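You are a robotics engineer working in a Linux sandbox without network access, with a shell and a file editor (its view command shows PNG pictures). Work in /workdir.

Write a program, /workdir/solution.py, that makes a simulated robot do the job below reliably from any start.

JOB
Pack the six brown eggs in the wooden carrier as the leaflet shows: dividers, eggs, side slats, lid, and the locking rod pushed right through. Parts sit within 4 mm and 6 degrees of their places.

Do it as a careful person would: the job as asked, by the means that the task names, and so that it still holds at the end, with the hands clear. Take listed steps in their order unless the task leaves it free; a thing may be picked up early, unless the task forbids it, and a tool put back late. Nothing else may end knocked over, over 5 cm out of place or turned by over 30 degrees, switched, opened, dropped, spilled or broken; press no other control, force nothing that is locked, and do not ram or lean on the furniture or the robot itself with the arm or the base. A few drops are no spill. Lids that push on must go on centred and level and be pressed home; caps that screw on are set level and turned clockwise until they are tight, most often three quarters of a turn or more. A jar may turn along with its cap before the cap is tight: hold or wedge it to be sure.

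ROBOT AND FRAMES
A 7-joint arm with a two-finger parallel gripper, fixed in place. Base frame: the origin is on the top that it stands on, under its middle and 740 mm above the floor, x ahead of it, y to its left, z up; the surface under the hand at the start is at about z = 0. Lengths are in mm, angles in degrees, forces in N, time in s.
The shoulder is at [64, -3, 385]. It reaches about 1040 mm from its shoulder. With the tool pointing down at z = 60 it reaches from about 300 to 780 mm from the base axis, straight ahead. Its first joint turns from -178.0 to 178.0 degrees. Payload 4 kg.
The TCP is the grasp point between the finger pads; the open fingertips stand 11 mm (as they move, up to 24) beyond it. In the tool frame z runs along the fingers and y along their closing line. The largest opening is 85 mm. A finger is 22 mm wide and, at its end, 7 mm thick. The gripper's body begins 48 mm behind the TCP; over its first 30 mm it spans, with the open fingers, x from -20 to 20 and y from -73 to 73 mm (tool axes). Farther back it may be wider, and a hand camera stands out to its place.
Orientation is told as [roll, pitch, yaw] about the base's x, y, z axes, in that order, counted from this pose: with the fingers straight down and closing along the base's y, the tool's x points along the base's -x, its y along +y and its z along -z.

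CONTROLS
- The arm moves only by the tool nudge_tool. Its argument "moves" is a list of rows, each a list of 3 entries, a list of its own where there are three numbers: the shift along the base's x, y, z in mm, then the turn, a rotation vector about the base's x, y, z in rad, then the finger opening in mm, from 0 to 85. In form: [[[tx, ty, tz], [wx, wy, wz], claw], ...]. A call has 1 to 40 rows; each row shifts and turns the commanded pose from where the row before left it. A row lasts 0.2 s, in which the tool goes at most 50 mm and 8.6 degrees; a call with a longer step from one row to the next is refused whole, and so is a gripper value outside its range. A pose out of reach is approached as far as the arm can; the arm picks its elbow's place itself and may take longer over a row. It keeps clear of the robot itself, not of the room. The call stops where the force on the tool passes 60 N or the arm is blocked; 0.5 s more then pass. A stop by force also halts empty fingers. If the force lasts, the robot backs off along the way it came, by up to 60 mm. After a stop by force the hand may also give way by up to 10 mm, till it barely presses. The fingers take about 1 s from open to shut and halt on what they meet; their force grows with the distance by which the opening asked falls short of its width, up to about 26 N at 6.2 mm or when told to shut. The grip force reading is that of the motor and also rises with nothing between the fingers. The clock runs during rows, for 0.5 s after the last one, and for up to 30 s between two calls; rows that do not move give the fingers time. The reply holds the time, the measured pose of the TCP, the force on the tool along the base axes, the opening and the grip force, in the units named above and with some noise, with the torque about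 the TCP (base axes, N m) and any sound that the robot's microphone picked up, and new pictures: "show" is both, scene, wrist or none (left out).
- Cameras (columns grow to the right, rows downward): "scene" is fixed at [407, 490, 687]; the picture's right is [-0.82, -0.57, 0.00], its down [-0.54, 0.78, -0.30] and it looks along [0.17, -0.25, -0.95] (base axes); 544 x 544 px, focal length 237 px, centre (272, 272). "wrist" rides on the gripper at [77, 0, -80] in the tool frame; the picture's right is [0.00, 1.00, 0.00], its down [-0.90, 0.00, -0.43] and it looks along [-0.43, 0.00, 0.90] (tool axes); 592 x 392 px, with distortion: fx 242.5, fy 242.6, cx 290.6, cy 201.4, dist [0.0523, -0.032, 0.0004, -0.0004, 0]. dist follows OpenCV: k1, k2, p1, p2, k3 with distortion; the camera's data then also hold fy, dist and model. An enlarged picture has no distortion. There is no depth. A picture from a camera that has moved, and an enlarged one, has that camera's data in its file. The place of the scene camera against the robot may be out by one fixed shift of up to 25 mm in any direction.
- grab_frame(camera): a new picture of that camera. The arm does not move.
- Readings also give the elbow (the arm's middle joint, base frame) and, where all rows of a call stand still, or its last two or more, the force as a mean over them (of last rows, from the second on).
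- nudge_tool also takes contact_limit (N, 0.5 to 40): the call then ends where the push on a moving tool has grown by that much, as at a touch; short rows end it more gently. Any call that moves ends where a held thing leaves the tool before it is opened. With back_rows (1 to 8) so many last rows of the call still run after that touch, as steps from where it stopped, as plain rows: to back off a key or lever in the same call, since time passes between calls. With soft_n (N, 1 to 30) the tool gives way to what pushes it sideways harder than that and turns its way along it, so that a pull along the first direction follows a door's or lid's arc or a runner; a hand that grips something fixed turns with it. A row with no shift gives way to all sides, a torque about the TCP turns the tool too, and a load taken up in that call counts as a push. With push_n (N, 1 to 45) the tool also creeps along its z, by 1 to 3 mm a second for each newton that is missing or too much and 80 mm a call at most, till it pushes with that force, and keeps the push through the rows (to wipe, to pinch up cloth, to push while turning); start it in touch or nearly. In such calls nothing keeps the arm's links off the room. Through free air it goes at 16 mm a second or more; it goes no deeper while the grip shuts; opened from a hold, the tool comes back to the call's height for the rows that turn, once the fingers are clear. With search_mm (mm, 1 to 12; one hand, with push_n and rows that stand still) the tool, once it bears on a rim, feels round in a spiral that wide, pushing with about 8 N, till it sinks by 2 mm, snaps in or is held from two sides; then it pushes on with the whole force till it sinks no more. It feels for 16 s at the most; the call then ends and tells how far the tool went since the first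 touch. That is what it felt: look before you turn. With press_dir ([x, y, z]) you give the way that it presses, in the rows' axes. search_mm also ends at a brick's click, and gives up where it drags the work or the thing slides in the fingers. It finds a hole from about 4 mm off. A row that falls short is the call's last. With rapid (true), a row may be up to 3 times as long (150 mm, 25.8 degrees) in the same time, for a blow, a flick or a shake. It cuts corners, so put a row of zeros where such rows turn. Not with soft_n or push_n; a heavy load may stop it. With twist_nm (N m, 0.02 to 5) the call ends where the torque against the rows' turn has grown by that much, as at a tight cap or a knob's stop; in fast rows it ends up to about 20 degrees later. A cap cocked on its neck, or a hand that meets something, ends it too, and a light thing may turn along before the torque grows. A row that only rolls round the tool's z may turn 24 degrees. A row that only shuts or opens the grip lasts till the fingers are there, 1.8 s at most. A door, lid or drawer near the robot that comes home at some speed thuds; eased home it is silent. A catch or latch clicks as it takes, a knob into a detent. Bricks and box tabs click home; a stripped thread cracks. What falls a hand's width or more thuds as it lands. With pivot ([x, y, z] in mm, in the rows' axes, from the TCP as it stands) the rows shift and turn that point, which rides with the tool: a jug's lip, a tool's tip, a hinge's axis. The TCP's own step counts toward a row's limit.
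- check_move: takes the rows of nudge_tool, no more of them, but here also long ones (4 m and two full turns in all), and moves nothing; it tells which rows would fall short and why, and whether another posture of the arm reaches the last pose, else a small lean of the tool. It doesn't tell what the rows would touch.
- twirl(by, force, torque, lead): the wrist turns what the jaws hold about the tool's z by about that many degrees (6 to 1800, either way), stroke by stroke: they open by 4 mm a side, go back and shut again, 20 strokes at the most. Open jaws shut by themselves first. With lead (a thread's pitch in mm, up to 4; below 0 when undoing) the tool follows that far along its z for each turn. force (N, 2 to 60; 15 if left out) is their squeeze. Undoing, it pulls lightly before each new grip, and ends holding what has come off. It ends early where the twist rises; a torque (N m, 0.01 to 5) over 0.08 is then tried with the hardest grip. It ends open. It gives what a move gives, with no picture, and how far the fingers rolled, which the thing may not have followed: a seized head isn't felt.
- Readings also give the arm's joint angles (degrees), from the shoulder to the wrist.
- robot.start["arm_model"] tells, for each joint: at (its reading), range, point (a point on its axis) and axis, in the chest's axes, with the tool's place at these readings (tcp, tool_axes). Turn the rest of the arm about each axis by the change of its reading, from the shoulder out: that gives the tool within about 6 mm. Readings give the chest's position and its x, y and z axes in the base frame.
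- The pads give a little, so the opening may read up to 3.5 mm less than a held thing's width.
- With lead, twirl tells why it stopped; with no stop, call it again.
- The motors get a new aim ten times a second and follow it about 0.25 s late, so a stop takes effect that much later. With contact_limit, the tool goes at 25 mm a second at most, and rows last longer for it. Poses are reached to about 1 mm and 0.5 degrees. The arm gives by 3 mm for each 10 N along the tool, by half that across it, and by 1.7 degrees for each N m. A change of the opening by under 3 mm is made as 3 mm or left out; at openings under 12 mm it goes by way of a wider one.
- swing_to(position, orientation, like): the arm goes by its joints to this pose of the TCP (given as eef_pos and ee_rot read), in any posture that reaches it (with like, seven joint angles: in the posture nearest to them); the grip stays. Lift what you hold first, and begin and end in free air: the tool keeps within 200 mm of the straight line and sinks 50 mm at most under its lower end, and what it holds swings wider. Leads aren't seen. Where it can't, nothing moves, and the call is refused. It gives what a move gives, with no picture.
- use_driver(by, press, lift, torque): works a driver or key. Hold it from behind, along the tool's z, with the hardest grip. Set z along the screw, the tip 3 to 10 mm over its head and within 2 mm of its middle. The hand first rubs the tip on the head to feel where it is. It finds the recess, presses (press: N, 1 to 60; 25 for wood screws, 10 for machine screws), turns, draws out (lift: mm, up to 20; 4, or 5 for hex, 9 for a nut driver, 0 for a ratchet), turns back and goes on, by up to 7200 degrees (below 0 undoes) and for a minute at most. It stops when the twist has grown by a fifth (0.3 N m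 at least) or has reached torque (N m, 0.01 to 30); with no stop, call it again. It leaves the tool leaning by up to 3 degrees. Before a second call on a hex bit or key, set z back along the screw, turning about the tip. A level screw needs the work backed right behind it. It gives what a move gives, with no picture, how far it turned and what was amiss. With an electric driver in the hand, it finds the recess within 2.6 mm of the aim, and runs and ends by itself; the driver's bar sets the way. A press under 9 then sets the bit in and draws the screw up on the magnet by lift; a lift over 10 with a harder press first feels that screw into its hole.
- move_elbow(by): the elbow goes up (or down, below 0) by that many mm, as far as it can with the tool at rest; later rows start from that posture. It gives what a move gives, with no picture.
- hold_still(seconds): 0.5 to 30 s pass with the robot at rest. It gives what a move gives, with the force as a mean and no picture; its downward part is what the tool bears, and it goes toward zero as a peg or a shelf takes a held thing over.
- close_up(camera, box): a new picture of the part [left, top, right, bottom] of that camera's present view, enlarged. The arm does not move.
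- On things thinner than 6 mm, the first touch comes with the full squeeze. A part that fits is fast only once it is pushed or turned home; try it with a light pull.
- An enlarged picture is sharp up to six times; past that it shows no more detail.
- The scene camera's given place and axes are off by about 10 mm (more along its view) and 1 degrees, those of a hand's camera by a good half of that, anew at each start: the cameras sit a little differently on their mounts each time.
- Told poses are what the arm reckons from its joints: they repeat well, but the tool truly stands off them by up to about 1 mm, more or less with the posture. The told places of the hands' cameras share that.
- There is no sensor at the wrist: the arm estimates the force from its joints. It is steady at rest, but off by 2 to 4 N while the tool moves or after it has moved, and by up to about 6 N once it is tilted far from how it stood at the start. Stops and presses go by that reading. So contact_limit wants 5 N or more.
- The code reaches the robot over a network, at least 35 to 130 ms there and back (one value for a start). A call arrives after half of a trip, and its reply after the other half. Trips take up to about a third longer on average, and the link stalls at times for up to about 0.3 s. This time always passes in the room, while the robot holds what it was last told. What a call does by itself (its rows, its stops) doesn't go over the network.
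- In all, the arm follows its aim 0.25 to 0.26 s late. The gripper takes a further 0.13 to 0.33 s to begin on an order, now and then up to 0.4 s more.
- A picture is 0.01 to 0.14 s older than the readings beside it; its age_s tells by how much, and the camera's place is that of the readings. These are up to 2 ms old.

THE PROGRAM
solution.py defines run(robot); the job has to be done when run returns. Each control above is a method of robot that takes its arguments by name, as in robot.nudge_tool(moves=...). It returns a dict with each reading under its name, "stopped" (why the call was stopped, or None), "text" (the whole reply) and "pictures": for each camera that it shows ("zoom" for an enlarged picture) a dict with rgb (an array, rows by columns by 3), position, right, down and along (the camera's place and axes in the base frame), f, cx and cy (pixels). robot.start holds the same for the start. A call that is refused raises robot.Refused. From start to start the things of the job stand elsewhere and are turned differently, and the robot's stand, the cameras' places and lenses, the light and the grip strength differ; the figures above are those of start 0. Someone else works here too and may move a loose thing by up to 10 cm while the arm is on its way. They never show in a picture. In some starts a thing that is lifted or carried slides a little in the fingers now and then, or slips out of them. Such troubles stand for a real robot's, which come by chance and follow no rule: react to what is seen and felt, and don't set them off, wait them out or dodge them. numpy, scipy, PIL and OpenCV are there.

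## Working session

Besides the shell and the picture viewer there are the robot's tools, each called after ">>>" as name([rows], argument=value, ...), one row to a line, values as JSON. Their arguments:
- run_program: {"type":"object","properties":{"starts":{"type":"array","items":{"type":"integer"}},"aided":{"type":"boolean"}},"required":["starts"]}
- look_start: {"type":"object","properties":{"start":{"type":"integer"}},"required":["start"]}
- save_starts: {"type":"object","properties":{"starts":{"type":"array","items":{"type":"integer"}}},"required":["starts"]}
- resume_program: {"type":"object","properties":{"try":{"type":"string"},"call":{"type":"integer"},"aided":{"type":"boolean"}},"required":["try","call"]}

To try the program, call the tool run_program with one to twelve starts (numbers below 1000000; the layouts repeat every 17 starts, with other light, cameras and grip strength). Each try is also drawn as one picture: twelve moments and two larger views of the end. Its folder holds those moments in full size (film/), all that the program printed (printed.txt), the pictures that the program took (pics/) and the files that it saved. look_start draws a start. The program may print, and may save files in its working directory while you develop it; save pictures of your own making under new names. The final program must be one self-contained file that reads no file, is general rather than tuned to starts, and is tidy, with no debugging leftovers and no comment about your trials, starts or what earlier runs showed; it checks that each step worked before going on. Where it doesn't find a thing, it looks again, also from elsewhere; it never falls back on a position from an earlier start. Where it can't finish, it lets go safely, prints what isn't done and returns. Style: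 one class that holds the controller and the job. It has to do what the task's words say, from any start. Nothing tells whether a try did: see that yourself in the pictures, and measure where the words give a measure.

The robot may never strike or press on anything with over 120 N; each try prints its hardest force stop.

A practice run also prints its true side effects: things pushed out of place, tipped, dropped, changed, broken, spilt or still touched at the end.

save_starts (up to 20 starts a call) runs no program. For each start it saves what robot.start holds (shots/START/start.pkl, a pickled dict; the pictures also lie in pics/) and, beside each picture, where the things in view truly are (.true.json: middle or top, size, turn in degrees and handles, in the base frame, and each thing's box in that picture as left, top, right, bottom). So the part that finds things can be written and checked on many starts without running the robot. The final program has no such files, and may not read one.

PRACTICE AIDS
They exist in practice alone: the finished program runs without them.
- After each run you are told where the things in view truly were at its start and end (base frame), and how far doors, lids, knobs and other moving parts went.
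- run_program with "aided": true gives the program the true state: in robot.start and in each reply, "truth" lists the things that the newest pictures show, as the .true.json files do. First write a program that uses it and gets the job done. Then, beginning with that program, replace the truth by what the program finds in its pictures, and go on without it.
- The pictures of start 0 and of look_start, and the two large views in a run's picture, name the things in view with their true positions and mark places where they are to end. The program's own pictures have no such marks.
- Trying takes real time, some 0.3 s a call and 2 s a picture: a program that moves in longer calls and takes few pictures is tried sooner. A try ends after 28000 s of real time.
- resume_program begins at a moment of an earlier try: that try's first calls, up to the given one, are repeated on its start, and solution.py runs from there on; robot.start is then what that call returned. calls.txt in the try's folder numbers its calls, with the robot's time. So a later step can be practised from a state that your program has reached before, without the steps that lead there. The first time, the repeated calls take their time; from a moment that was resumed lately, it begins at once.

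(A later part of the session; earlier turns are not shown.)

```bash
cd /workdir && cat src/3_vision.py
```

```text
    # ---------------------------------------------------------------- pictures

    @staticmethod
    def told_camera(picture):
        out = np.eye(4)
        axes = np.column_stack([picture["right"], picture["down"], picture["along"]])
        out[:3, :3] = Rotation.from_matrix(axes).as_matrix()
        out[:3, 3] = picture["position"]
        return out

    def camera_of(self, shot):
        return shot.told @ self.camera_fix[shot.camera]

    def project(self, shot, points):
        """Pixels and depths of points of the base frame."""
        local = self.apply(self.inv(self.camera_of(shot)), points)
        depth = np.maximum(local[..., 2:], 1.0)
        return shot.f * local[..., :2] / depth + shot.centre, depth[..., 0]

    def shoot(self, points=None, camera="wrist"):
        """A picture, enlarged as far as it still shows these points."""
        view = self.views[camera]
        size = np.array(view["rgb"].shape[1::-1], float)
        middle, half = size / 2, size / 2
        told = self.tool @ self.mount if camera == "wrist" else self.told_camera(view)
        if points is not None:
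            local = self.apply(self.inv(told @ self.camera_fix[camera]), points)
            pixels = view["f"] * local[:, :2] / np.maximum(local[:, 2:], 10) + (view["cx"], view["cy"])
            low, high = np.clip(pixels.min(0) - 12, 0, size), np.clip(pixels.max(0) + 12, 0, size)
            half = size / 2 * np.clip(((high - low) / size).max(), 1 / 6, 1)
            middle = np.clip((low + high) / 2, half, size - half)
        box = [int(round(value)) for value in (*(middle - half), *(middle + half))]
        picture = self.robot.close_up(camera=camera, box=box)["pictures"]["zoom"]
        if self.held:
            self.held.pose = self.tool @ self.held.in_hand
        return SimpleNamespace(camera=camera, rgb=np.asarray(picture["rgb"]), f=picture["f"], smooth={},
                               centre=np.array([picture["cx"], picture["cy"]]) - 0.5,
                               told=told, tool=self.tool, opening=self.width)

    def unhidden(self, shot, points, without=None):
        """Which points lie in the picture with neither the hand nor another known thing before them."""
        pixels, depth = self.project(shot, points)
        seen = (depth > 15) & (pixels > 3).all(1) & (pixels < np.array(shot.rgb.shape[1::-1]) - 4).all(1)
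        hand = self.hand_boxes(shot.opening)
        solids = [(shot.tool, hand[hand[:, 0, 1] < 60] if shot.camera == "wrist" else hand, 1.5)]
        solids += [(thing.pose, self.shapes[thing.kind].boxes, -0.3) for thing in self.things if thing is not without]
        eye = self.camera_of(shot)[:3, 3]
        for pose, boxes, margin in solids:
            back = self.inv(pose)
            seen[seen] = ~self.behind(boxes, self.apply(back, points[seen]), self.apply(back, eye), margin)
        return seen

    def visible_edges(self, thing, pose, shot):
        edges = self.outline(thing.kind, (self.inv(pose) @ self.camera_of(shot))[:3, 3])
        return edges[self.unhidden(shot, self.apply(pose, edges[:, :3]), thing)]

    @staticmethod
    def greenness(colours):
        return 400 * (colours[..., 1:2] - colours[..., :1]) / (colours[..., 1:2] + colours[..., :1] + 40)

    def scan_edges(self, kind, edges, pose, shot, span):
        """Measures the contrast across each edge, for span mm to both sides of where it should be.

        The slopes tell how the edges move in the picture with the pose and with the thing's thickness.
        """
        points = edges[:, :3]
        pixels, depth = self.project(shot, self.apply(pose, points))
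        along = self.project(shot, self.apply(pose, points + 0.1 * edges[:, 3:]))[0] - pixels
        length = np.linalg.norm(along, axis=1) + 1e-9
        along /= length[:, None]
        normal = along[:, ::-1] * (1, -1)
        scale = shot.f / depth
        step = np.maximum(span * scale, 3.0) / 12
        blur = max(0.7, round(float(np.median(step)) * 1.4) / 2)
        if blur not in shot.smooth:
            shot.smooth[blur] = cv2.GaussianBlur(shot.rgb.astype(np.float32), (0, 0), blur)
        across = (step[:, None] * np.arange(-13, 14))[:, :, None] * normal[:, None]
        colours = 0
        for aside in (-1.3 * blur, 0, 1.3 * blur):
            grid = ((pixels + aside * along)[:, None] + across).astype(np.float32)
            colours += cv2.remap(shot.smooth[blur], grid, None, cv2.INTER_CUBIC, borderMode=cv2.BORDER_REPLICATE) / 3
        if kind in GREEN:
            tones, gain = self.greenness(colours), 1.0
        else:
            tones, gain = colours, 160 / (colours[:, 1:-1].max(2) + 40)
        contrast = gain * np.linalg.norm(tones[:, 2:] - tones[:, :-2], axis=2)
        contrast *= ((length > 0.03 * scale) * np.hypot(blur, 1) / step)[:, None]
        moved = [self.apply(self.twist(0.01 * unit), points) for unit in np.eye(6)]
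        moved.append(points + np.sign(points) * (0, 0.01, 0))
        slopes = [((self.project(shot, self.apply(pose, each))[0] - pixels) * normal).sum(1) / 0.01 for each in moved]
        return SimpleNamespace(points=points, pixels=pixels, normal=normal, scale=scale, step=step,
                               contrast=contrast, light=colours.sum(2), slopes=np.column_stack(slopes))

    @staticmethod
    def nearest_edges(scan):
        """For each scan line its likeliest edge: offset in pixels, weight, and how far the light falls there.

        Blur makes the bright side of an edge look larger, in proportion to that fall.
        """
        contrast = scan.contrast
        inner = contrast[:, 1:-1]
        peaks = (inner >= contrast[:, 2:]) & (inner > contrast[:, :-2])
        score = peaks * inner * np.exp(-0.5 * (np.arange(-11, 12) / 7) ** 2)
        best, row = score.argmax(1) + 1, np.arange(len(contrast))
        before, peak, after = contrast[row, best - 1], contrast[row, best], contrast[row, best + 1]
        between = 0.5 * (before - after) / np.minimum(before - 2 * peak + after, -1e-6)
        aside = np.ceil(2 / scan.step).astype(int)
        near, far = (scan.light[row, np.clip(best + 1 + side * aside, 0, 26)] for side in (-1, 1))
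        offset = (best - 12 + np.clip(between, -0.5, 0.5)) * scan.step
        return offset, np.clip(peak / 45, 0, 1) * peaks.any(1), (near - far) / (near + far + 5)

    @staticmethod
    def joined(scans):
        return SimpleNamespace(**{key: np.concatenate([vars(scan)[key] for scan in scans]) for key in vars(scans[0])})

    @staticmethod
    def best_trial(scan, spread, span):
        """Of many small changes of pose, the one that lays the edges on the most contrast."""
        sway = np.abs(scan.slopes[:, :6] / scan.scale[:, None])
        limit = np.minimum(spread, 0.8 * span / (np.percentile(sway, 97, axis=0) + 1e-6))
        trials = np.random.default_rng(0).uniform(-1, 1, (2500, 6)) * limit
        trials[0] = 0
        rows = np.arange(0, len(scan.step), len(scan.step) // 700 + 1)
        columns = np.rint(trials @ (scan.slopes / scan.step[:, None])[rows, :6].T).astype(int)
        worth = scan.contrast / (scan.contrast + 40)
        return trials[worth[rows, np.clip(columns + 12, 0, 24)].sum(1).argmax()]

    def fit(self, thing, shots, spread, span):
        """Fits a thing's edges to the pictures, starting from its present pose.

        spread tells how far it may be off along and about its own axes, and span how far (mm) an
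        edge may be from its place. Gives the pose and the share of the edges that were found.
        """
        pose, spread = thing.pose, np.array(spread, float)
        stages = [(span * 0.55 ** k, True) for k in range(8) if span * 0.55 ** k > 1.6]
        support = 0.0
        for stage, (reach, coarse) in enumerate(stages + [(1.6, False), (1.0, False), (0.7, False)]):
            if stage <= len(stages):
                edges = [(self.visible_edges(thing, pose, shot), shot) for shot in shots]
            scans = [self.scan_edges(thing.kind, rows, pose, shot, reach) for rows, shot in edges if len(rows) > 5]
            if not scans:
                return thing.pose, 0.0
            scan = self.joined(scans)
            if coarse:
                pose = pose @ self.twist(self.best_trial(scan, spread * 0.6 ** stage, reach))
                continue
            offset, weight, fall = self.nearest_edges(scan)
            offset -= self.bloom * fall
            noise = np.hypot(0.35, 0.2 * reach * scan.scale)
            # The thickness and each picture's place are left a little free, so that they do not bend the pose.
            slopes = np.hstack([scan.slopes, block_diag(*[each.normal * each.scale[:, None] for each in scans])])
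            freedom = np.array([*spread, 0.2, *np.repeat([0.05] + [0.3] * (len(scans) - 1), 2)])
            gone, change = np.zeros((2, len(freedom)))
            gone[:6] = self.difference(thing.pose, pose)
            for slack in (3, 2, 1.5, 1, 1):
                miss = (offset - slopes @ change) / noise
                trust = (0.15 * weight ** 2 / noise ** 2 / (1 + (miss / slack) ** 2))[:, None] * slopes
                change = np.linalg.solve(trust.T @ slopes + np.diag(freedom ** -2),
                                         trust.T @ offset - gone / freedom ** 2)
            pose = pose @ self.twist(change[:6])
            support = float(np.mean((np.abs(miss) < 2.2) & (weight > 0.25)))
        return pose, support

    def calibrate(self, shots):
        """Finds how the hand camera truly sits, from views of the carrier from several sides."""
        matches = []
        for shot in shots:
            rough = SimpleNamespace(kind="carrier", pose=self.carrier.pose)
            self.things, known = [rough], self.things
            rough.pose = self.fit(rough, [shot], (14, 14, 14, 0.5, 0.5, 3), 18)[0]
            pose, support = self.fit(rough, [shot], (4, 4, 4, 1.5, 1.5, 1.5), 4)
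            if support > 0.45:
                scan = self.scan_edges("carrier", self.visible_edges(rough, pose, shot), pose, shot, 1.0)
                matches.append((shot, scan, *self.nearest_edges(scan)))
            self.things = known
        if len(matches) < 3:
            raise RuntimeError("the carrier was not seen well enough to calibrate the hand camera")

        def misses(values):
            self.camera_fix["wrist"] = self.twist(values[:6])
            out = [values / freedom]
            for (shot, scan, offset, weight, fall), arm_error in zip(matches, values[13:].reshape(-1, 3)):
                points = self.apply(self.carrier.pose @ self.twist(values[6:12]), scan.points) + arm_error
                miss = ((self.project(shot, points)[0] - scan.pixels) * scan.normal).sum(1) - offset + values[12] * fall
                miss *= weight / np.hypot(0.3, 0.15 * scan.scale)
                out.append(0.3 * miss / (1 + miss ** 2) ** 0.25)
            return np.concatenate(out)

        freedom = np.array([8, 8, 8, 1, 1, 1, 20, 20, 0.3, 0.03, 0.03, 5, 1] + [0.3] * 3 * len(matches))
        values = least_squares(misses, np.zeros(len(freedom))).x
        self.camera_fix["wrist"] = self.twist(values[:6])
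        self.carrier.pose = self.carrier.pose @ self.twist(values[6:12])
        self.bloom = values[12]

    def calibrate_scene(self):
        """Finds how the scene camera truly sits, from its view of the carrier."""
        corners = self.corners_of(self.carrier)
        for margin, spread, span in ((45, (35, 35, 35, 0.5, 0.5, 1), 45), (10, (8, 8, 8, 1, 1, 1), 8),
                                     (10, (4, 4, 4, 0.7, 0.7, 0.7), 2)):
            shot = self.shoot(np.vstack([corners - margin, corners + margin]), "scene")
            pose, support = self.fit(self.carrier, [shot], spread, span)
            self.camera_fix["scene"] = self.inv(shot.told) @ self.carrier.pose @ self.inv(pose) @ self.camera_of(shot)
        return support > 0.45

    def viewpoint(self, point, heading, distance, tilt=25.0):
        """A pose within reach from which the hand camera looks at the point, as near as may be to that asked."""
        options = sorted(((turn, lean, roll) for turn in (0, -30, 30, -60, 60, 180) for lean in range(-40, 41, 8)
                          for roll in range(-32, 33, 8)), key=lambda o: abs(o[0]) / 2 + abs(o[1]) + 1.3 * abs(o[2]))
        for turn, lean, roll in options:
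            tool = self.hand((0, 0, 0), heading + turn, tilt + lean, roll)
            tool[:3, 3] = point - self.apply(tool @ self.mount, (0, -0.08 * distance, distance))
            if self.reachable(tool) and self.reachable(self.raised(tool, max(0.0, TRAVEL_Z - tool[2, 3]))):
                return tool
        raise RuntimeError(f"no view of {np.round(point)} is within reach")

    def corners_of(self, thing):
        return self.apply(thing.pose, self.shapes[thing.kind].corners)

    def look_at(self, thing, heading, distance, tilt=25.0, aside=0.0):
        point = self.corners_of(thing).mean(0) + aside * self.pose(yaw=heading)[:3, 1]
        self.travel(self.viewpoint(point, heading, distance, tilt))
        return self.shoot(self.corners_of(thing))
```

```bash
cd /workdir && cat src/5_job.py; cat tail.py var.py mk.sh
```

```text
    # ---------------------------------------------------------------- handling

    def refine(self, thing, shots, spread=(4, 4, 0.5, 0.1, 0.1, 2), span=6.0, least=0.45):
        """Fits a thing to the pictures and keeps the result if enough of its edges were found."""
        pose, support = self.fit(thing, shots, spread, span)
        if support >= least:
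            thing.pose = pose
        return support >= least

    def see_carrier(self, shots):
        self.carrier.pose = self.pose((*self.carrier.pose[:2, 3], 0), self.yaw_of(self.carrier.pose))
        return self.refine(self.carrier, shots, (4, 4, 0.5, 0.05, 0.05, 2))

    def study_carrier(self):
        self.carrier = self.find("carrier")
        yaw = self.yaw_of(self.carrier.pose)
        sides = [(-45, 330, 5, 0), (-135, 260, -5, 0), (-90, 240, 15, 120), (-90, 240, 15, -120),
                 (45, 260, 0, 0), (0, 200, 15, 0)]
        self.calibrate([self.look_at(self.carrier, yaw + turn, *view) for turn, *view in sides])
        self.travel(self.raised(self.command, 120))
        self.calibrate_scene()

    def take(self, part, tool, thickness, squeeze=8.0):
        """Comes down on a part from just above it and grips it."""
        self.settle(self.raised(tool, 22), [(0, 0, 20)], (1, 0.5, 1))
        if not self.move(tool, 8, contact_limit=10):
            raise RuntimeError(f"the fingers met something on their way to the {part.kind}")
        self.grip(max(0.0, thickness - squeeze))
        if not max(2.0, thickness - 3.5) < self.width < thickness + 3:
            raise RuntimeError(f"the fingers missed the {part.kind}")
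        in_hand = self.inv(self.tool) @ part.pose
        across = in_hand[:3, np.abs(in_hand[1, :3]).argmax()]
        squared = self.twist([0, 0, 0, *np.degrees(np.cross(across, (0, np.sign(across[1]), 0)))])
        part.in_hand, part.taken_at, self.held = squared @ in_hand, self.tool, part

    def lift(self, by):
        if not self.move(self.raised(self.command, by), 8):
            raise RuntimeError(f"the {self.held.kind} did not come up ({self.stopped})")

    def let_go(self, opening):
        self.held.pose = self.tool @ self.held.in_hand
        self.held = None
        self.grip(opening)

    def farthest_shift(self, part, pose):
        corners = self.shapes[part.kind].corners
        return np.linalg.norm(self.apply(pose, corners) - self.apply(part.pose, corners), axis=1).max()

    def edge_on(self, tool):
        """Whether the scene camera lies in the plane of the finger pads, and so cannot see a slide."""
        ray = tool[:3, 3] - self.views["scene"]["position"]
        return abs(ray @ tool[:3, 1]) < 0.22 * np.linalg.norm(ray)

    def see_held(self, zoom):
        """Measures the carrier and the held part anew. Tells whether the part has slid in the fingers."""
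        part = self.held
        shots = [self.shoot(self.apply(self.tool @ part.in_hand, zoom)), self.shoot(self.corners_of(self.carrier))]
        if not self.see_carrier(shots):
            raise RuntimeError("the carrier is no longer where it was")
        across = np.abs(part.in_hand[1, :3]) > 0.7
        before, slid = part.pose, False
        if part.kind not in PLATES or not self.edge_on(self.tool):
            corners = self.corners_of(part)
            both = shots + [self.shoot(np.vstack([corners - 10, corners + 10]), "scene")]
            unmoved = self.fit(part, both, (0.5, 0.5, 0.5, 0.2, 0.2, 0.2), 1.6)[1]
            pose, support = self.fit(part, both, [*np.where(across, 0.4, 12), *np.where(across, 10, 0.2)], 16)
            if max(support, unmoved) < 0.4:
                raise RuntimeError(f"the {part.kind} is not to be seen in the hand")
            slid = self.farthest_shift(part, pose) > 2.5 and support > unmoved - 0.02
            if slid:
                part.pose = pose
        self.refine(part, shots, (3, 1, 0.05, 0.02, 0.02, 0.5), 3, 0.3)
        part.in_hand = self.inv(self.tool) @ part.pose
        return slid or self.farthest_shift(part, before) > 2

    def over(self, seat, by):
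        """The tool pose that holds the part so far above its seat in the carrier."""
        return self.raised(self.carrier.pose @ seat @ self.inv(self.held.in_hand), by)

    def bring(self, seat, by, zoom):
        """Carries the held part to hover above its seat, until it is seen to lie still in the fingers."""
        for attempt in range(5):
            if attempt == 0 or self.edge_on(self.tool):
                high = self.over(seat, 0)
                high[2, 3] = TRAVEL_Z
                turns = [self.pose(high[:3, 3], turn) @ self.pose(-high[:3, 3]) @ high for turn in (0, 25, -25, 45, -45)]
                self.travel(next((tool for tool in turns if self.reachable(tool) and not self.edge_on(tool)), high))
                self.see_held(zoom)
            seated = self.over(seat, 0)
            if not self.reachable(seated) or self.clearance(self.raised(seated, 2), self.width, self.held) < 0.5:
                raise RuntimeError(f"the {self.held.kind} lies too far askew in the fingers")
            self.travel(self.over(seat, by), self.command[2, 3], contact_limit=10)
            if not self.see_held(zoom):
                return
        raise RuntimeError(f"the {self.held.kind} keeps sliding in the fingers")

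    # ----------------------------------------------------------------- the job

    def plate_grasp(self, plate):
        """A grip on the plate's upper edge that the arm can reach. The plate's x comes to face the camera's side."""
        least_tilt, offset = PLATES[plate.kind]
        height = self.shapes[plate.kind].high[2]
        options = sorted((lean + turn / 20, turn, lean) for turn in (0, 180) for lean in range(0, 31, 3))
        for _, turn, lean in options:
            pose = plate.pose @ self.pose(yaw=turn)
            tool = pose @ self.hand((offset, 0, height - 17), 0, least_tilt + lean) @ self.pose((0, 0, -self.tip_length(4)))
            if self.reachable(tool) and self.reachable(self.raised(tool, 40)):
                plate.pose = pose
                return tool
        raise RuntimeError(f"the {plate.kind} is out of reach")

    def place_plate(self, kind, seat):
        plate = self.find(kind)
        half, _, height = self.shapes[kind].high
        self.claw = 24
        for above in (130, 50):
            self.travel(self.raised(self.plate_grasp(plate), above), TRAVEL_Z if above > 100 else 0)
            if not self.refine(plate, [self.shoot(self.corners_of(plate))], span=above / 16):
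                raise RuntimeError(f"the {kind} is no longer where it was")
        self.take(plate, self.plate_grasp(plate), 4.5)
        self.lift(40)
        zoom = [(25, 0, height), (half + 8, 0, height), (half + 8, 0, -10)]
        mouth = (END_WALL_Z if kind == "slat" else CELL_WALL_Z) - seat[2, 3]
        for _ in range(4):
            self.bring(seat, mouth + 8, zoom)
            if self.insert_plate(seat, mouth, zoom):
                break
            self.move(self.over(seat, mouth + 15), 6)
        else:
            raise RuntimeError(f"the {kind} does not go into its slots")
        self.let_go(14)
        self.move(self.raised(self.command, 40), 10)
        shots = [self.look_at(self.carrier, self.yaw_of(self.tool), 250), self.shoot(self.corners_of(self.carrier), "scene")]
        self.see_carrier(shots)
        self.refine(plate, shots, (2, 2, 3, 1, 1, 1), 3)
        self.report(plate, seat)

    def insert_plate(self, seat, mouth, zoom):
        """Lowers the held plate into its slots. Tells whether it went all the way."""
        plate = self.held
        half = self.shapes[plate.kind].high[0]
        self.settle(self.over(seat, mouth + 2), self.apply(plate.in_hand, [(-half, 0, 0), (half, 0, 0)]), (0.4, 0.3, 1))
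        aim = self.command
        if plate.kind == "slat":
            # The slat has square ends: it is eased in with small circles, and a caught end shows as a slide.
            axes = self.carrier.pose[:3, :3]
            eased = [self.pose(axes @ (1.2 * np.sin(k * np.pi / 9), 1.2 * np.sin(k * np.pi / 4), -1 - k / 7)) @ aim
                     for k in range(37)]
            if not self.send(eased + self.line(eased[-1], self.raised(aim, -10), 3), contact_limit=14):
                return False
            if self.see_held(zoom):
                return False
        self.move(self.raised(aim, -mouth - 2), 4, contact_limit=8)
        return self.tool[2, 3] < self.over(seat, 3)[2, 3]

    def egg_grasp(self, egg, heading, tilt, depth):
        waist = self.apply(egg.pose, (0, 0, EGG_WAIST))
        return self.hand(waist, heading, tilt) @ self.pose((tilt / 6, 0, depth - self.tip_length(41)))

    def place_egg(self, egg, cell, depth, ask, gap):
        yaw = self.yaw_of(self.carrier.pose)
        bearing = np.degrees(np.arctan2(*(egg.pose[:3, 3] - self.shoulder)[1::-1]))
        tilt = next(t for t in range(0, 45, 2) if self.reachable(self.raised(self.egg_grasp(egg, bearing, t, depth), 140)))
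        self.claw = 58
        self.travel(self.raised(self.egg_grasp(egg, bearing, tilt, depth), 60))
        egg.pose = self.pose((*egg.pose[:2, 3], EGG_SEAT_Z + 2), bearing)
        self.refine(egg, [self.shoot(self.corners_of(egg))], (4, 4, 0.3, 0.01, 0.01, 0.01), 5)
        self.take(egg, self.egg_grasp(egg, bearing, tilt, depth), 39, 39 - ask)
        self.lift(30)
        self.refine(egg, [self.shoot(self.apply(self.tool @ egg.in_hand, self.shapes["egg"].corners))], (2, 2, 0.3, 0.01, 0.01, 0.01), 3)
        egg.in_hand = self.inv(self.tool) @ egg.pose
        seat = self.pose((*cell, EGG_SEAT_Z))
        self.travel(self.over(seat, 60))
        self.see_held(self.shapes["egg"].corners)
        lowest = min(self.apply(self.over(seat, 0), [(x, 0, self.tip_length(41)) for x in (-11, 11)])[:, 2])
        drop = max(gap, CELL_WALL_Z + 0.7 - lowest)
        self.settle(self.over(seat, drop + 3 * (drop < 2)), [egg.in_hand[:3, 3]], (0.3, 0.3, 0.5))
        if drop < 2:
            self.move(self.raised(self.command, -3))
        print("drop", depth, ask, tilt, self.difference(self.carrier.pose @ seat, self.tool @ egg.in_hand), self.width)
        self.shoot(self.corners_of(self.carrier))
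        self.let_go(46)
        self.move(self.raised(self.command, 40), 10)
        egg.pose = self.carrier.pose @ seat
        self.refine(egg, [self.shoot(self.corners_of(egg)), self.shoot(self.corners_of(egg), "scene")], (2, 2, 2, 5, 5, 0.01), 3)
        self.report(egg, seat)

    def run(self):
        self.move(self.raised(self.command, max(0, 370 - self.command[2, 3])))
        self.swing(self.hand((480, 50, 380), 0, 15))
        self.study_carrier()
        for kind, seat in (("long", self.pose((0, 0, FLOOR_Z))), *[("short", self.pose((x, 0, FLOOR_Z), -90)) for x in (-NOTCH_X, NOTCH_X)]):
            self.attempt(self.place_plate, kind, seat)
        eggs = [self.find("egg") for _ in CELLS]
        eggs.sort(key=lambda e: np.hypot(*(e.pose[:2, 3] - self.shoulder[:2])))
        for egg, cell, variant in zip(eggs, CELLS, VARIANTS):
            self.attempt(self.place_egg, egg, cell, *variant)
        for y in (GROOVE_Y, -GROOVE_Y):
            self.attempt(self.place_plate, "slat", self.pose((0, y, CELL_WALL_Z)))

    def attempt(self, step, *arguments):
        for _ in range(2):
            known = list(self.things)
            try:
                return step(*arguments)
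            except RuntimeError as trouble:
                print("RETRY", trouble)
                self.shoot(None, "scene")
                if self.held and self.width > self.claw + 1.5:
                    self.travel(self.raised(self.held.taken_at, 30))
                    self.move(self.held.taken_at, 5, contact_limit=10)
                self.held, self.things = None, known
                self.grip(self.width + 12)
                self.move(self.raised(self.command, 50))


def run(robot):
    EggPacker(robot).run()


import pickle as _pk, traceback as _tb
np.set_printoptions(suppress=True, precision=2, linewidth=200)
_N = {"carrier": "egg carrier", "long": "long divider", "short": "short divider", "slat": "side slat", "egg": "brown egg", "lid": "carrier lid", "rod": "locking rod"}
def _six(T): return np.array([*T[:3, 3], *Rotation.from_matrix(T[:3, :3]).as_euler("ZYX", degrees=True)])
class _Spy:
    def __init__(s, robot):
        s.r = robot; s.start = robot.start; s.Refused = robot.Refused; s.n = 0; s.truth = robot.start.get("truth") or []; s.seen = set(); s.note(s.truth, False)
    def note(s, truth, show=True):
        for t in truth or []:
            key = (t["name"], *t["centre"], t["tilt"])
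            if not any(o[0] == key[0] and np.abs(np.subtract(o[1:], key[1:])).max() < 2 for o in s.seen):
                s.seen.add(key)
                if show: print("   TRUTH", t["name"], [int(c) for c in t["centre"]], t["yaw"], t["tilt"])
    def __getattr__(s, name):
        def call(**k):
            r = getattr(s.r, name)(**k); s.n += 1
            if "eef_pos" in r:
                extra = {a: b for a, b in r.items() if a not in ("stopped", "text", "time_s", "eef_pos", "ee_rot", "ft_force", "torque", "width", "grasp_force", "joint angles", "elbow", "chest position", "chest axes", "pictures", "truth", "mean force") and "joints allow" not in a}
                print(f" #{s.n} {name[:5]} t{r['time_s']} p{r['eef_pos']} r{r['ee_rot']} F{r['ft_force']} M{r['torque']} w{r['width']} g{r['grasp_force']} q{[int(a) for a in r['joint angles']]}", r["stopped"] or "", extra or "")
            if r.get("truth") and r.get("pictures"): s.truth = r["truth"]; s.note(s.truth)
            return r
        return call
class Dev(EggPacker):
    shots = []
    def shoot(s, *a, **k):
        sh = super().shoot(*a, **k); sh.id = len(s.shots)
        s.shots.append(dict(vars(sh), smooth={}, rgb=None, fits=[], call=s.robot.n, truth=s.robot.truth, held=s.held and (s.held.kind, s.held.in_hand), fix=dict(s.camera_fix), things=[(t.kind, t.pose.copy()) for t in s.things])); return sh
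    def fit(s, thing, shots, spread, span):
        T, sup = super().fit(thing, shots, spread, span)
        if not getattr(s, "quiet", False):
            print(f"  fit {thing.kind} {[h.id for h in shots]} sup {sup:.2f} d{_six(s.inv(thing.pose) @ T)} -> {_six(T)}", ("hand " + str(_six(np.diag([1, -1, -1, 1]) @ s.inv(s.tool) @ T))) if thing is s.held else "")
            for h in shots: s.shots[h.id]["fix"] = dict(s.camera_fix); s.shots[h.id]["fits"].append((thing.kind, T, s.visible_edges(thing, T, h)))
        return T, sup
    def settle(s, *a, **k):
        n = s.robot.n; e = super().settle(*a, **k); print("  settle", s.robot.n - n, e.round(2).tolist()); return e
    def calibrate(s, shots):
        s.quiet = True; super().calibrate(shots); s.quiet = False; print("CAL", _six(s.camera_fix["wrist"]), _six(s.carrier.pose))
    def report(s, thing, seat): print("RESULT", thing.kind, _six(s.inv(s.carrier.pose @ seat) @ thing.pose))
    if not hasattr(EggPacker, "find"):
        def find(s, kind):
            print("FIND", kind)
            s.robot.grab_frame(camera="scene")
            for src in (s.robot.truth, s.robot.start["truth"]):
                for t in src:
                    if t["name"] != _N[kind]: continue
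                    c = np.array(t["centre"])
                    if s.carrier and np.hypot(*(c[:2] - s.carrier.pose[:2, 3])) < 85: continue
                    if any(o.kind == kind and np.hypot(*(o.first - c)[:2]) < 15 for o in s.things): continue
                    z = c[2] if kind in ("egg", "rod") else t["foot_top_z"][0]
                    th = SimpleNamespace(kind=kind, first=c, pose=s.pose((c[0], c[1], z), t["yaw"] + 90 * (kind == "rod"))); s.things.append(th); return th
def run(robot):
    d = Dev(_Spy(robot))
    try: d.run()
    except Exception:
        print("ERROR", _tb.format_exc().replace("\n", " | ")[-330:]); d.robot.grab_frame(camera="scene"); d.shoot()
    _pk.dump(robot.start, open("start.pkl", "wb")); _pk.dump(d.shots, open("shots.pkl", "wb")); print(" \n" * 1500)
VARIANTS = [(-9.5, 30, 0.8), (10, 34, 0), (-9.5, 30, 1.5), (3, 34, 0), (-6, 31, 0), (10, 34, 0)]
#!/bin/bash
cat src/[0-9]*.py "$@" > solution.py && python3 -m py_compile solution.py
```

```bash
cd /workdir && ls runs | tail -20 && sed -n '/def place_lid/,$p' tmp/5_job_old.py; cat off.py h1.py eg.py ev.py lg.sh show.py ed.py
```

```text
007_start1
007_start2
007_start4
007_start5
007_start6
007_start7
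008_start1
008_start13
008_start2
008_start4
008_start5
008_start6
008_start7
008_start8
009_start1
009_start13
009_start2
009_start6
009_start7
009_start8
    def place_lid(self):
        lid = self.find("lid")
        self.refine(lid, [self.look_at(lid, self.yaw_of(lid.pose) - 90, 260)])
        grasp = self.hand((0, 0, 12 + self.tip_length(16)), -90)
        self.take(lid, lid.pose @ grasp, 40, 16)
        seat = self.pose((0, 0, END_WALL_Z))

        def over(by):
            return self.raised(self.carrier.pose @ seat @ self.inv(lid.in_hand), by)

        self.move(self.raised(self.command, 20), 6)
        self.travel(over(64))
        self.see_held((2, 2, 1, 0.5, 0.5, 1), 4, self.shapes["lid"].corners)
        self.settle(over(58), self.apply(lid.in_hand, [(-85, 0, 0), (85, 0, 0)]), (0.6, 0.3, 1))
        aim = self.command
        for depth in (6, 15, 56, 57.5):
            if not self.move(self.raised(aim, -depth), 4, contact_limit=7):
                break
        self.let_go(34)
        self.move(self.raised(self.command, 40), 10)
        shots = [self.look_at(self.carrier, self.yaw_of(self.tool), 280, 0)]
        self.refine(self.carrier, shots)
        self.refine(lid, shots, (2, 2, 3, 1, 1, 1), 3)
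        self.report(lid, seat)

    def place_rod(self):
        rod = self.find("rod")
        self.refine(rod, [self.look_at(rod, self.yaw_of(rod.pose) - 60, 280, -5)], (5, 5, 1, 0.01, 0.2, 2))
        rod.pose = self.pose(rod.pose[:3, 3], self.yaw_of(rod.pose))

        def grasp(along, roll):
            return self.hand((along, 0, 0), 0, 0, roll) @ self.pose((0, 0, 9 - self.tip_length(12)))

        roll = next(r for r in sorted(range(-40, 41, 2), key=abs) if self.reachable(rod.pose @ grasp(-50, r)))
        self.claw = 28
        self.travel(self.raised(rod.pose @ grasp(-50, roll), 50))
        self.refine(rod, [self.shoot(self.apply(rod.pose, [(-30, 0, 0), (115, 0, 0)]))], (1, 2, 1, 0.01, 0.2, 1), 3)
        self.take(rod, rod.pose @ grasp(-50, roll), 28, 12)
        self.move(self.raised(self.command, 30), 6)

        def at(tip, turn):
            return self.carrier.pose @ self.pose((tip - 115, 0, BORE_Z), roll=turn) @ self.inv(rod.in_hand)

        turn = next(r - roll for r in range(0, 50, 2) if self.reachable(at(-110, r - roll)))
        self.travel(at(-110, turn))
        self.see_held((2, 1, 1, 0.01, 0.5, 0.5), 4, [(-30, 0, 0), (150, 0, 0)])
        self.settle(at(-100, turn), self.apply(rod.in_hand, [(115, 0, 0), (-40, 0, 0)]), (2, 0.5, 0.5))
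        for tip in (-90, -80, -40, 0, 50):
            if not self.move(at(tip, turn), 5, contact_limit=8):
                raise RuntimeError("rod blocked")
            if tip == -80:
                self.see_held((2, 1, 1, 0.01, 0.5, 0.5), 3, [(-30, 0, 0), (150, 0, 0)])
        self.see_held((2, 1, 1, 0.01, 0.5, 0.5), 4, [(-30, 0, 0), (150, 0, 0)])
        self.let_go(40)
        self.move(self.command @ self.pose((-53, 0, -30)))
        self.refine(rod, [self.shoot()], (2, 1, 1, 0.01, 2, 2), 4)
        rod.pose = self.pose(rod.pose[:3, 3], self.yaw_of(rod.pose), -np.degrees(np.arcsin(rod.pose[2, 0])))
        self.report(rod, self.pose((-65, 0, BORE_Z)))
        self.take(rod, rod.pose @ grasp(-104, 0), 40, 24)
        self.see_held((2, 1, 1, 0.01, 0.5, 0.5), 3, [(-80, 0, 0), (50, 0, 0)])
        self.settle(at(75, 0), self.apply(rod.in_hand, [(115, 0, 0), (-60, 0, 0)]), (2, 0.7, 0.7))
        for tip in (84, 88, 92, 100, 110.5):
            if not self.move(at(tip, 0), 4, contact_limit=8):
                break
        self.let_go(40)
        self.move(self.raised(self.command, 40), 10)
        shots = [self.look_at(self.carrier, self.yaw_of(self.tool) - 90, 280, 15)]
        self.refine(self.carrier, shots)
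        self.refine(rod, shots, (4, 2, 2, 0.01, 1, 1), 4)
        self.report(rod, self.pose((-4, 0, BORE_Z)))

    def run(self):
        self.move(self.raised(self.command, max(0, 370 - self.command[2, 3])))
        self.swing(self.hand((480, 50, 380), 0, 15))
        self.study_carrier()
        self.place_plate("long", self.pose((0, 0, FLOOR_Z)), 12, 3)
        for x in (-NOTCH_X, NOTCH_X):
            self.place_plate("short", self.pose((x, 0, FLOOR_Z), -90), 22, -15)
        eggs = [self.find("egg") for _ in CELLS]
        board = SimpleNamespace(kind="board", pose=self.pose(np.mean([e.pose[:3, 3] for e in eggs], 0), 45))
        shots = [self.look_at(board, 20, 300, t) for t in (50, 25)]
        for egg in eggs:
            self.refine(egg, shots, (5, 5, 2, 0.2, 0.2, 0.01))
        eggs.sort(key=lambda e: np.hypot(*(e.pose[:2, 3] - self.shoulder[:2])))
        for egg, cell, depth in zip(eggs, CELLS, (-9.5, -9.5, -9.5, -9.5, -9.5, -9.5)):
            self.place_egg(egg, cell, depth)
        for y in (GROOVE_Y, -GROOVE_Y):
            self.place_plate("slat", self.pose((0, y, CELL_WALL_Z)), 0, 0)
        self.place_lid()
        self.place_rod()


def run(robot):
    EggPacker(robot).run()
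import pickle,time,numpy as np,glob,sys
from types import SimpleNamespace as NS
exec(''.join(open(f).read() for f in sorted(glob.glob('src/[0-9]*.py'))))
np.set_printoptions(suppress=True,precision=2,linewidth=200)
six=lambda T:np.array([*T[:3,3],*Rotation.from_matrix(T[:3,:3]).as_euler('ZYX',degrees=True)])
def load(run):
    d=sorted(glob.glob(f'runs/{run}*'))[0];S=pickle.load(open(d+'/shots.pkl','rb'));F=sorted(glob.glob(d+'/pics/*_zoom.png'),key=lambda f:int(f.split('/')[-1].split('_')[0]))[-len(S):]
    S=[NS(**s) for s in S]
    for s,f in zip(S,F): s.rgb=cv2.imread(f)[:,:,::-1].copy();s.smooth={}
    e=EggPacker(NS(start=pickle.load(open((glob.glob(d+'/start.pkl')+['shots/'+d.split('start')[1]+'/start.pkl'])[0],'rb'))));e.camera_fix=dict(S[-1].fix)
    return e,S
def setup(e,s):
    e.things=[NS(kind=k,pose=p) for k,p in s.things];e.carrier=next((t for t in e.things if t.kind=='carrier'),None)
from off import *
N={"carrier": "egg carrier", "long": "long divider", "short": "short divider", "slat": "side slat", "egg": "brown egg", "lid": "carrier lid", "rod": "locking rod"}
def cases(run,kinds):
    e,S=load(run)
    for i,s in enumerate(S):
        if s.camera=='scene' and s.held and s.held[0] in kinds and s.opening>1: yield e,S,i
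def truth_err(e,s,kind,T):
    c=e.apply(T,e.shapes[kind].corners.mean(0));ts=[t for t in s.truth if t['name']==N[kind]]
    if not ts: return None
    t=min(ts,key=lambda t:np.linalg.norm(c-t['centre']));tl=min(t['tilt'],180-t['tilt'])
    return np.array([*((c-t['centre'])@e.pose(yaw=e.yaw_of(T))[:3,:3]),np.degrees(np.arccos(T[2,2])),tl]).round(1)
if __name__=='__main__':
  for st in (1,2,4,5,6,7,8,13):
    print(st,end=' ')
    for e,S,i in cases(f'008_start{st}/../008_start{st}' ,('long','short')):
        k,T,_=S[i].fits[-1];print(i,truth_err(e,S[i],k,T),end=' ')
    print()
import sys,glob,pickle,numpy as np
for d in sorted(glob.glob(f'runs/{sys.argv[1]}*')):
    S=pickle.load(open(d+'/shots.pkl','rb'));H={}
    for i,s in enumerate(S):
        C=next((p for k,p in s['things'] if k=='carrier'),None)
        for t in s['truth']:
            if t['name']=='brown egg' and C is not None:
                p=(np.linalg.inv(C)@[*t['centre'],1])[:3]
                if abs(p[0])<85 and abs(p[1])<57 and p[2]<40:
                    h=H.setdefault((round(p[0]/57.85),int(np.sign(p[1]))),[])
                    if not h or h[-1][1]!=t['tilt']: h.append([i,t['tilt'],i])
                    h[-1][2]=i
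    print(d)
    for k,h in H.items(): print('  ',k,' '.join(f'{a}-{c}:{b}' for a,b,c in h))
# compact event view: held-part truth vs estimate, stops, results
import sys,glob,re,pickle,numpy as np
N={"carrier": "egg carrier", "long": "long divider", "short": "short divider", "slat": "side slat", "egg": "brown egg", "lid": "carrier lid", "rod": "locking rod"}
for d in sorted(glob.glob(f'runs/{sys.argv[1]}*')):
    print('==',d)
    for l in open(d+'/printed.txt'):
        l=re.sub(r'\s+',' ',l).strip()
        if l.startswith('#') and 'stopped' in l: print(' ',l.split()[0],re.search(r' p\[.*?\]',l)[0],re.search(r' w\S+',l)[0],l[l.index('stopped')+8:][:60])
        elif l.startswith('ERROR'): print(l[:5],l[-110:])
        elif l and not re.match(r'#|fit|TRUTH|settle|FIND|CAL',l): print(' ',re.sub(r'(\.\d)\d+',r'\1',l)[:150])
#!/bin/bash
grep -v '^ *$' runs/$1/printed.txt | sed 's/ q\[[^]]*\]//; s/{.*joints allow.*//; s/  */ /g; s/, /,/g; s/nudge //' | cut -c1-200
import sys,glob,pickle,cv2,numpy as np
# usage: show.py runprefix cols scale ids...   (id with trailing n = no overlay)
d=sorted(glob.glob(f'runs/{sys.argv[1]}*'))[0];S=pickle.load(open(d+'/shots.pkl','rb'));F=sorted(glob.glob(d+'/pics/*_zoom.png'),key=lambda f:int(f.split('/')[-1].split('_')[0]))[-len(S):]
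cols=int(sys.argv[2]);sc=float(sys.argv[3]);ims=[]
for a in sys.argv[4:]:
    i=int(a.rstrip('n'));s=S[i];im=cv2.resize(cv2.imread(F[i]),None,fx=sc,fy=sc,interpolation=cv2.INTER_CUBIC if sc>1 else cv2.INTER_AREA)
    for k,T,E in ([] if a.endswith('n') else s['fits']):
        M=np.linalg.inv(s['told']@s['fix'][s['camera']])@T;v=E[:,:3]@M[:3,:3].T+M[:3,3]
        for u in (s['f']*v[:,:2]/v[:,2:]+s['centre']+.5)*sc-.5: cv2.circle(im,tuple((u*16).astype(int)),12,(255,80,0) if k=='carrier' else (255,0,255),-1,cv2.LINE_AA,4)
    cv2.putText(im,a,(4,16),0,.5,(255,255,0),1);ims.append(im)
h=max(i.shape[0] for i in ims);w=max(i.shape[1] for i in ims)
M=np.zeros(((len(ims)+cols-1)//cols*h,cols*w,3),np.uint8)
for k,i in enumerate(ims): M[k//cols*h:k//cols*h+i.shape[0],k%cols*w:k%cols*w+i.shape[1]]=i
cv2.imwrite('tmp/m.jpg',M,[cv2.IMWRITE_JPEG_QUALITY,92])
def sub(f,*pairs):
    s=open(f).read()
    for a,b in zip(pairs[::2],pairs[1::2]):
        assert s.count(a)==1,(s.count(a),a)
        s=s.replace(a,b)
    open(f,'w').write(s)
```

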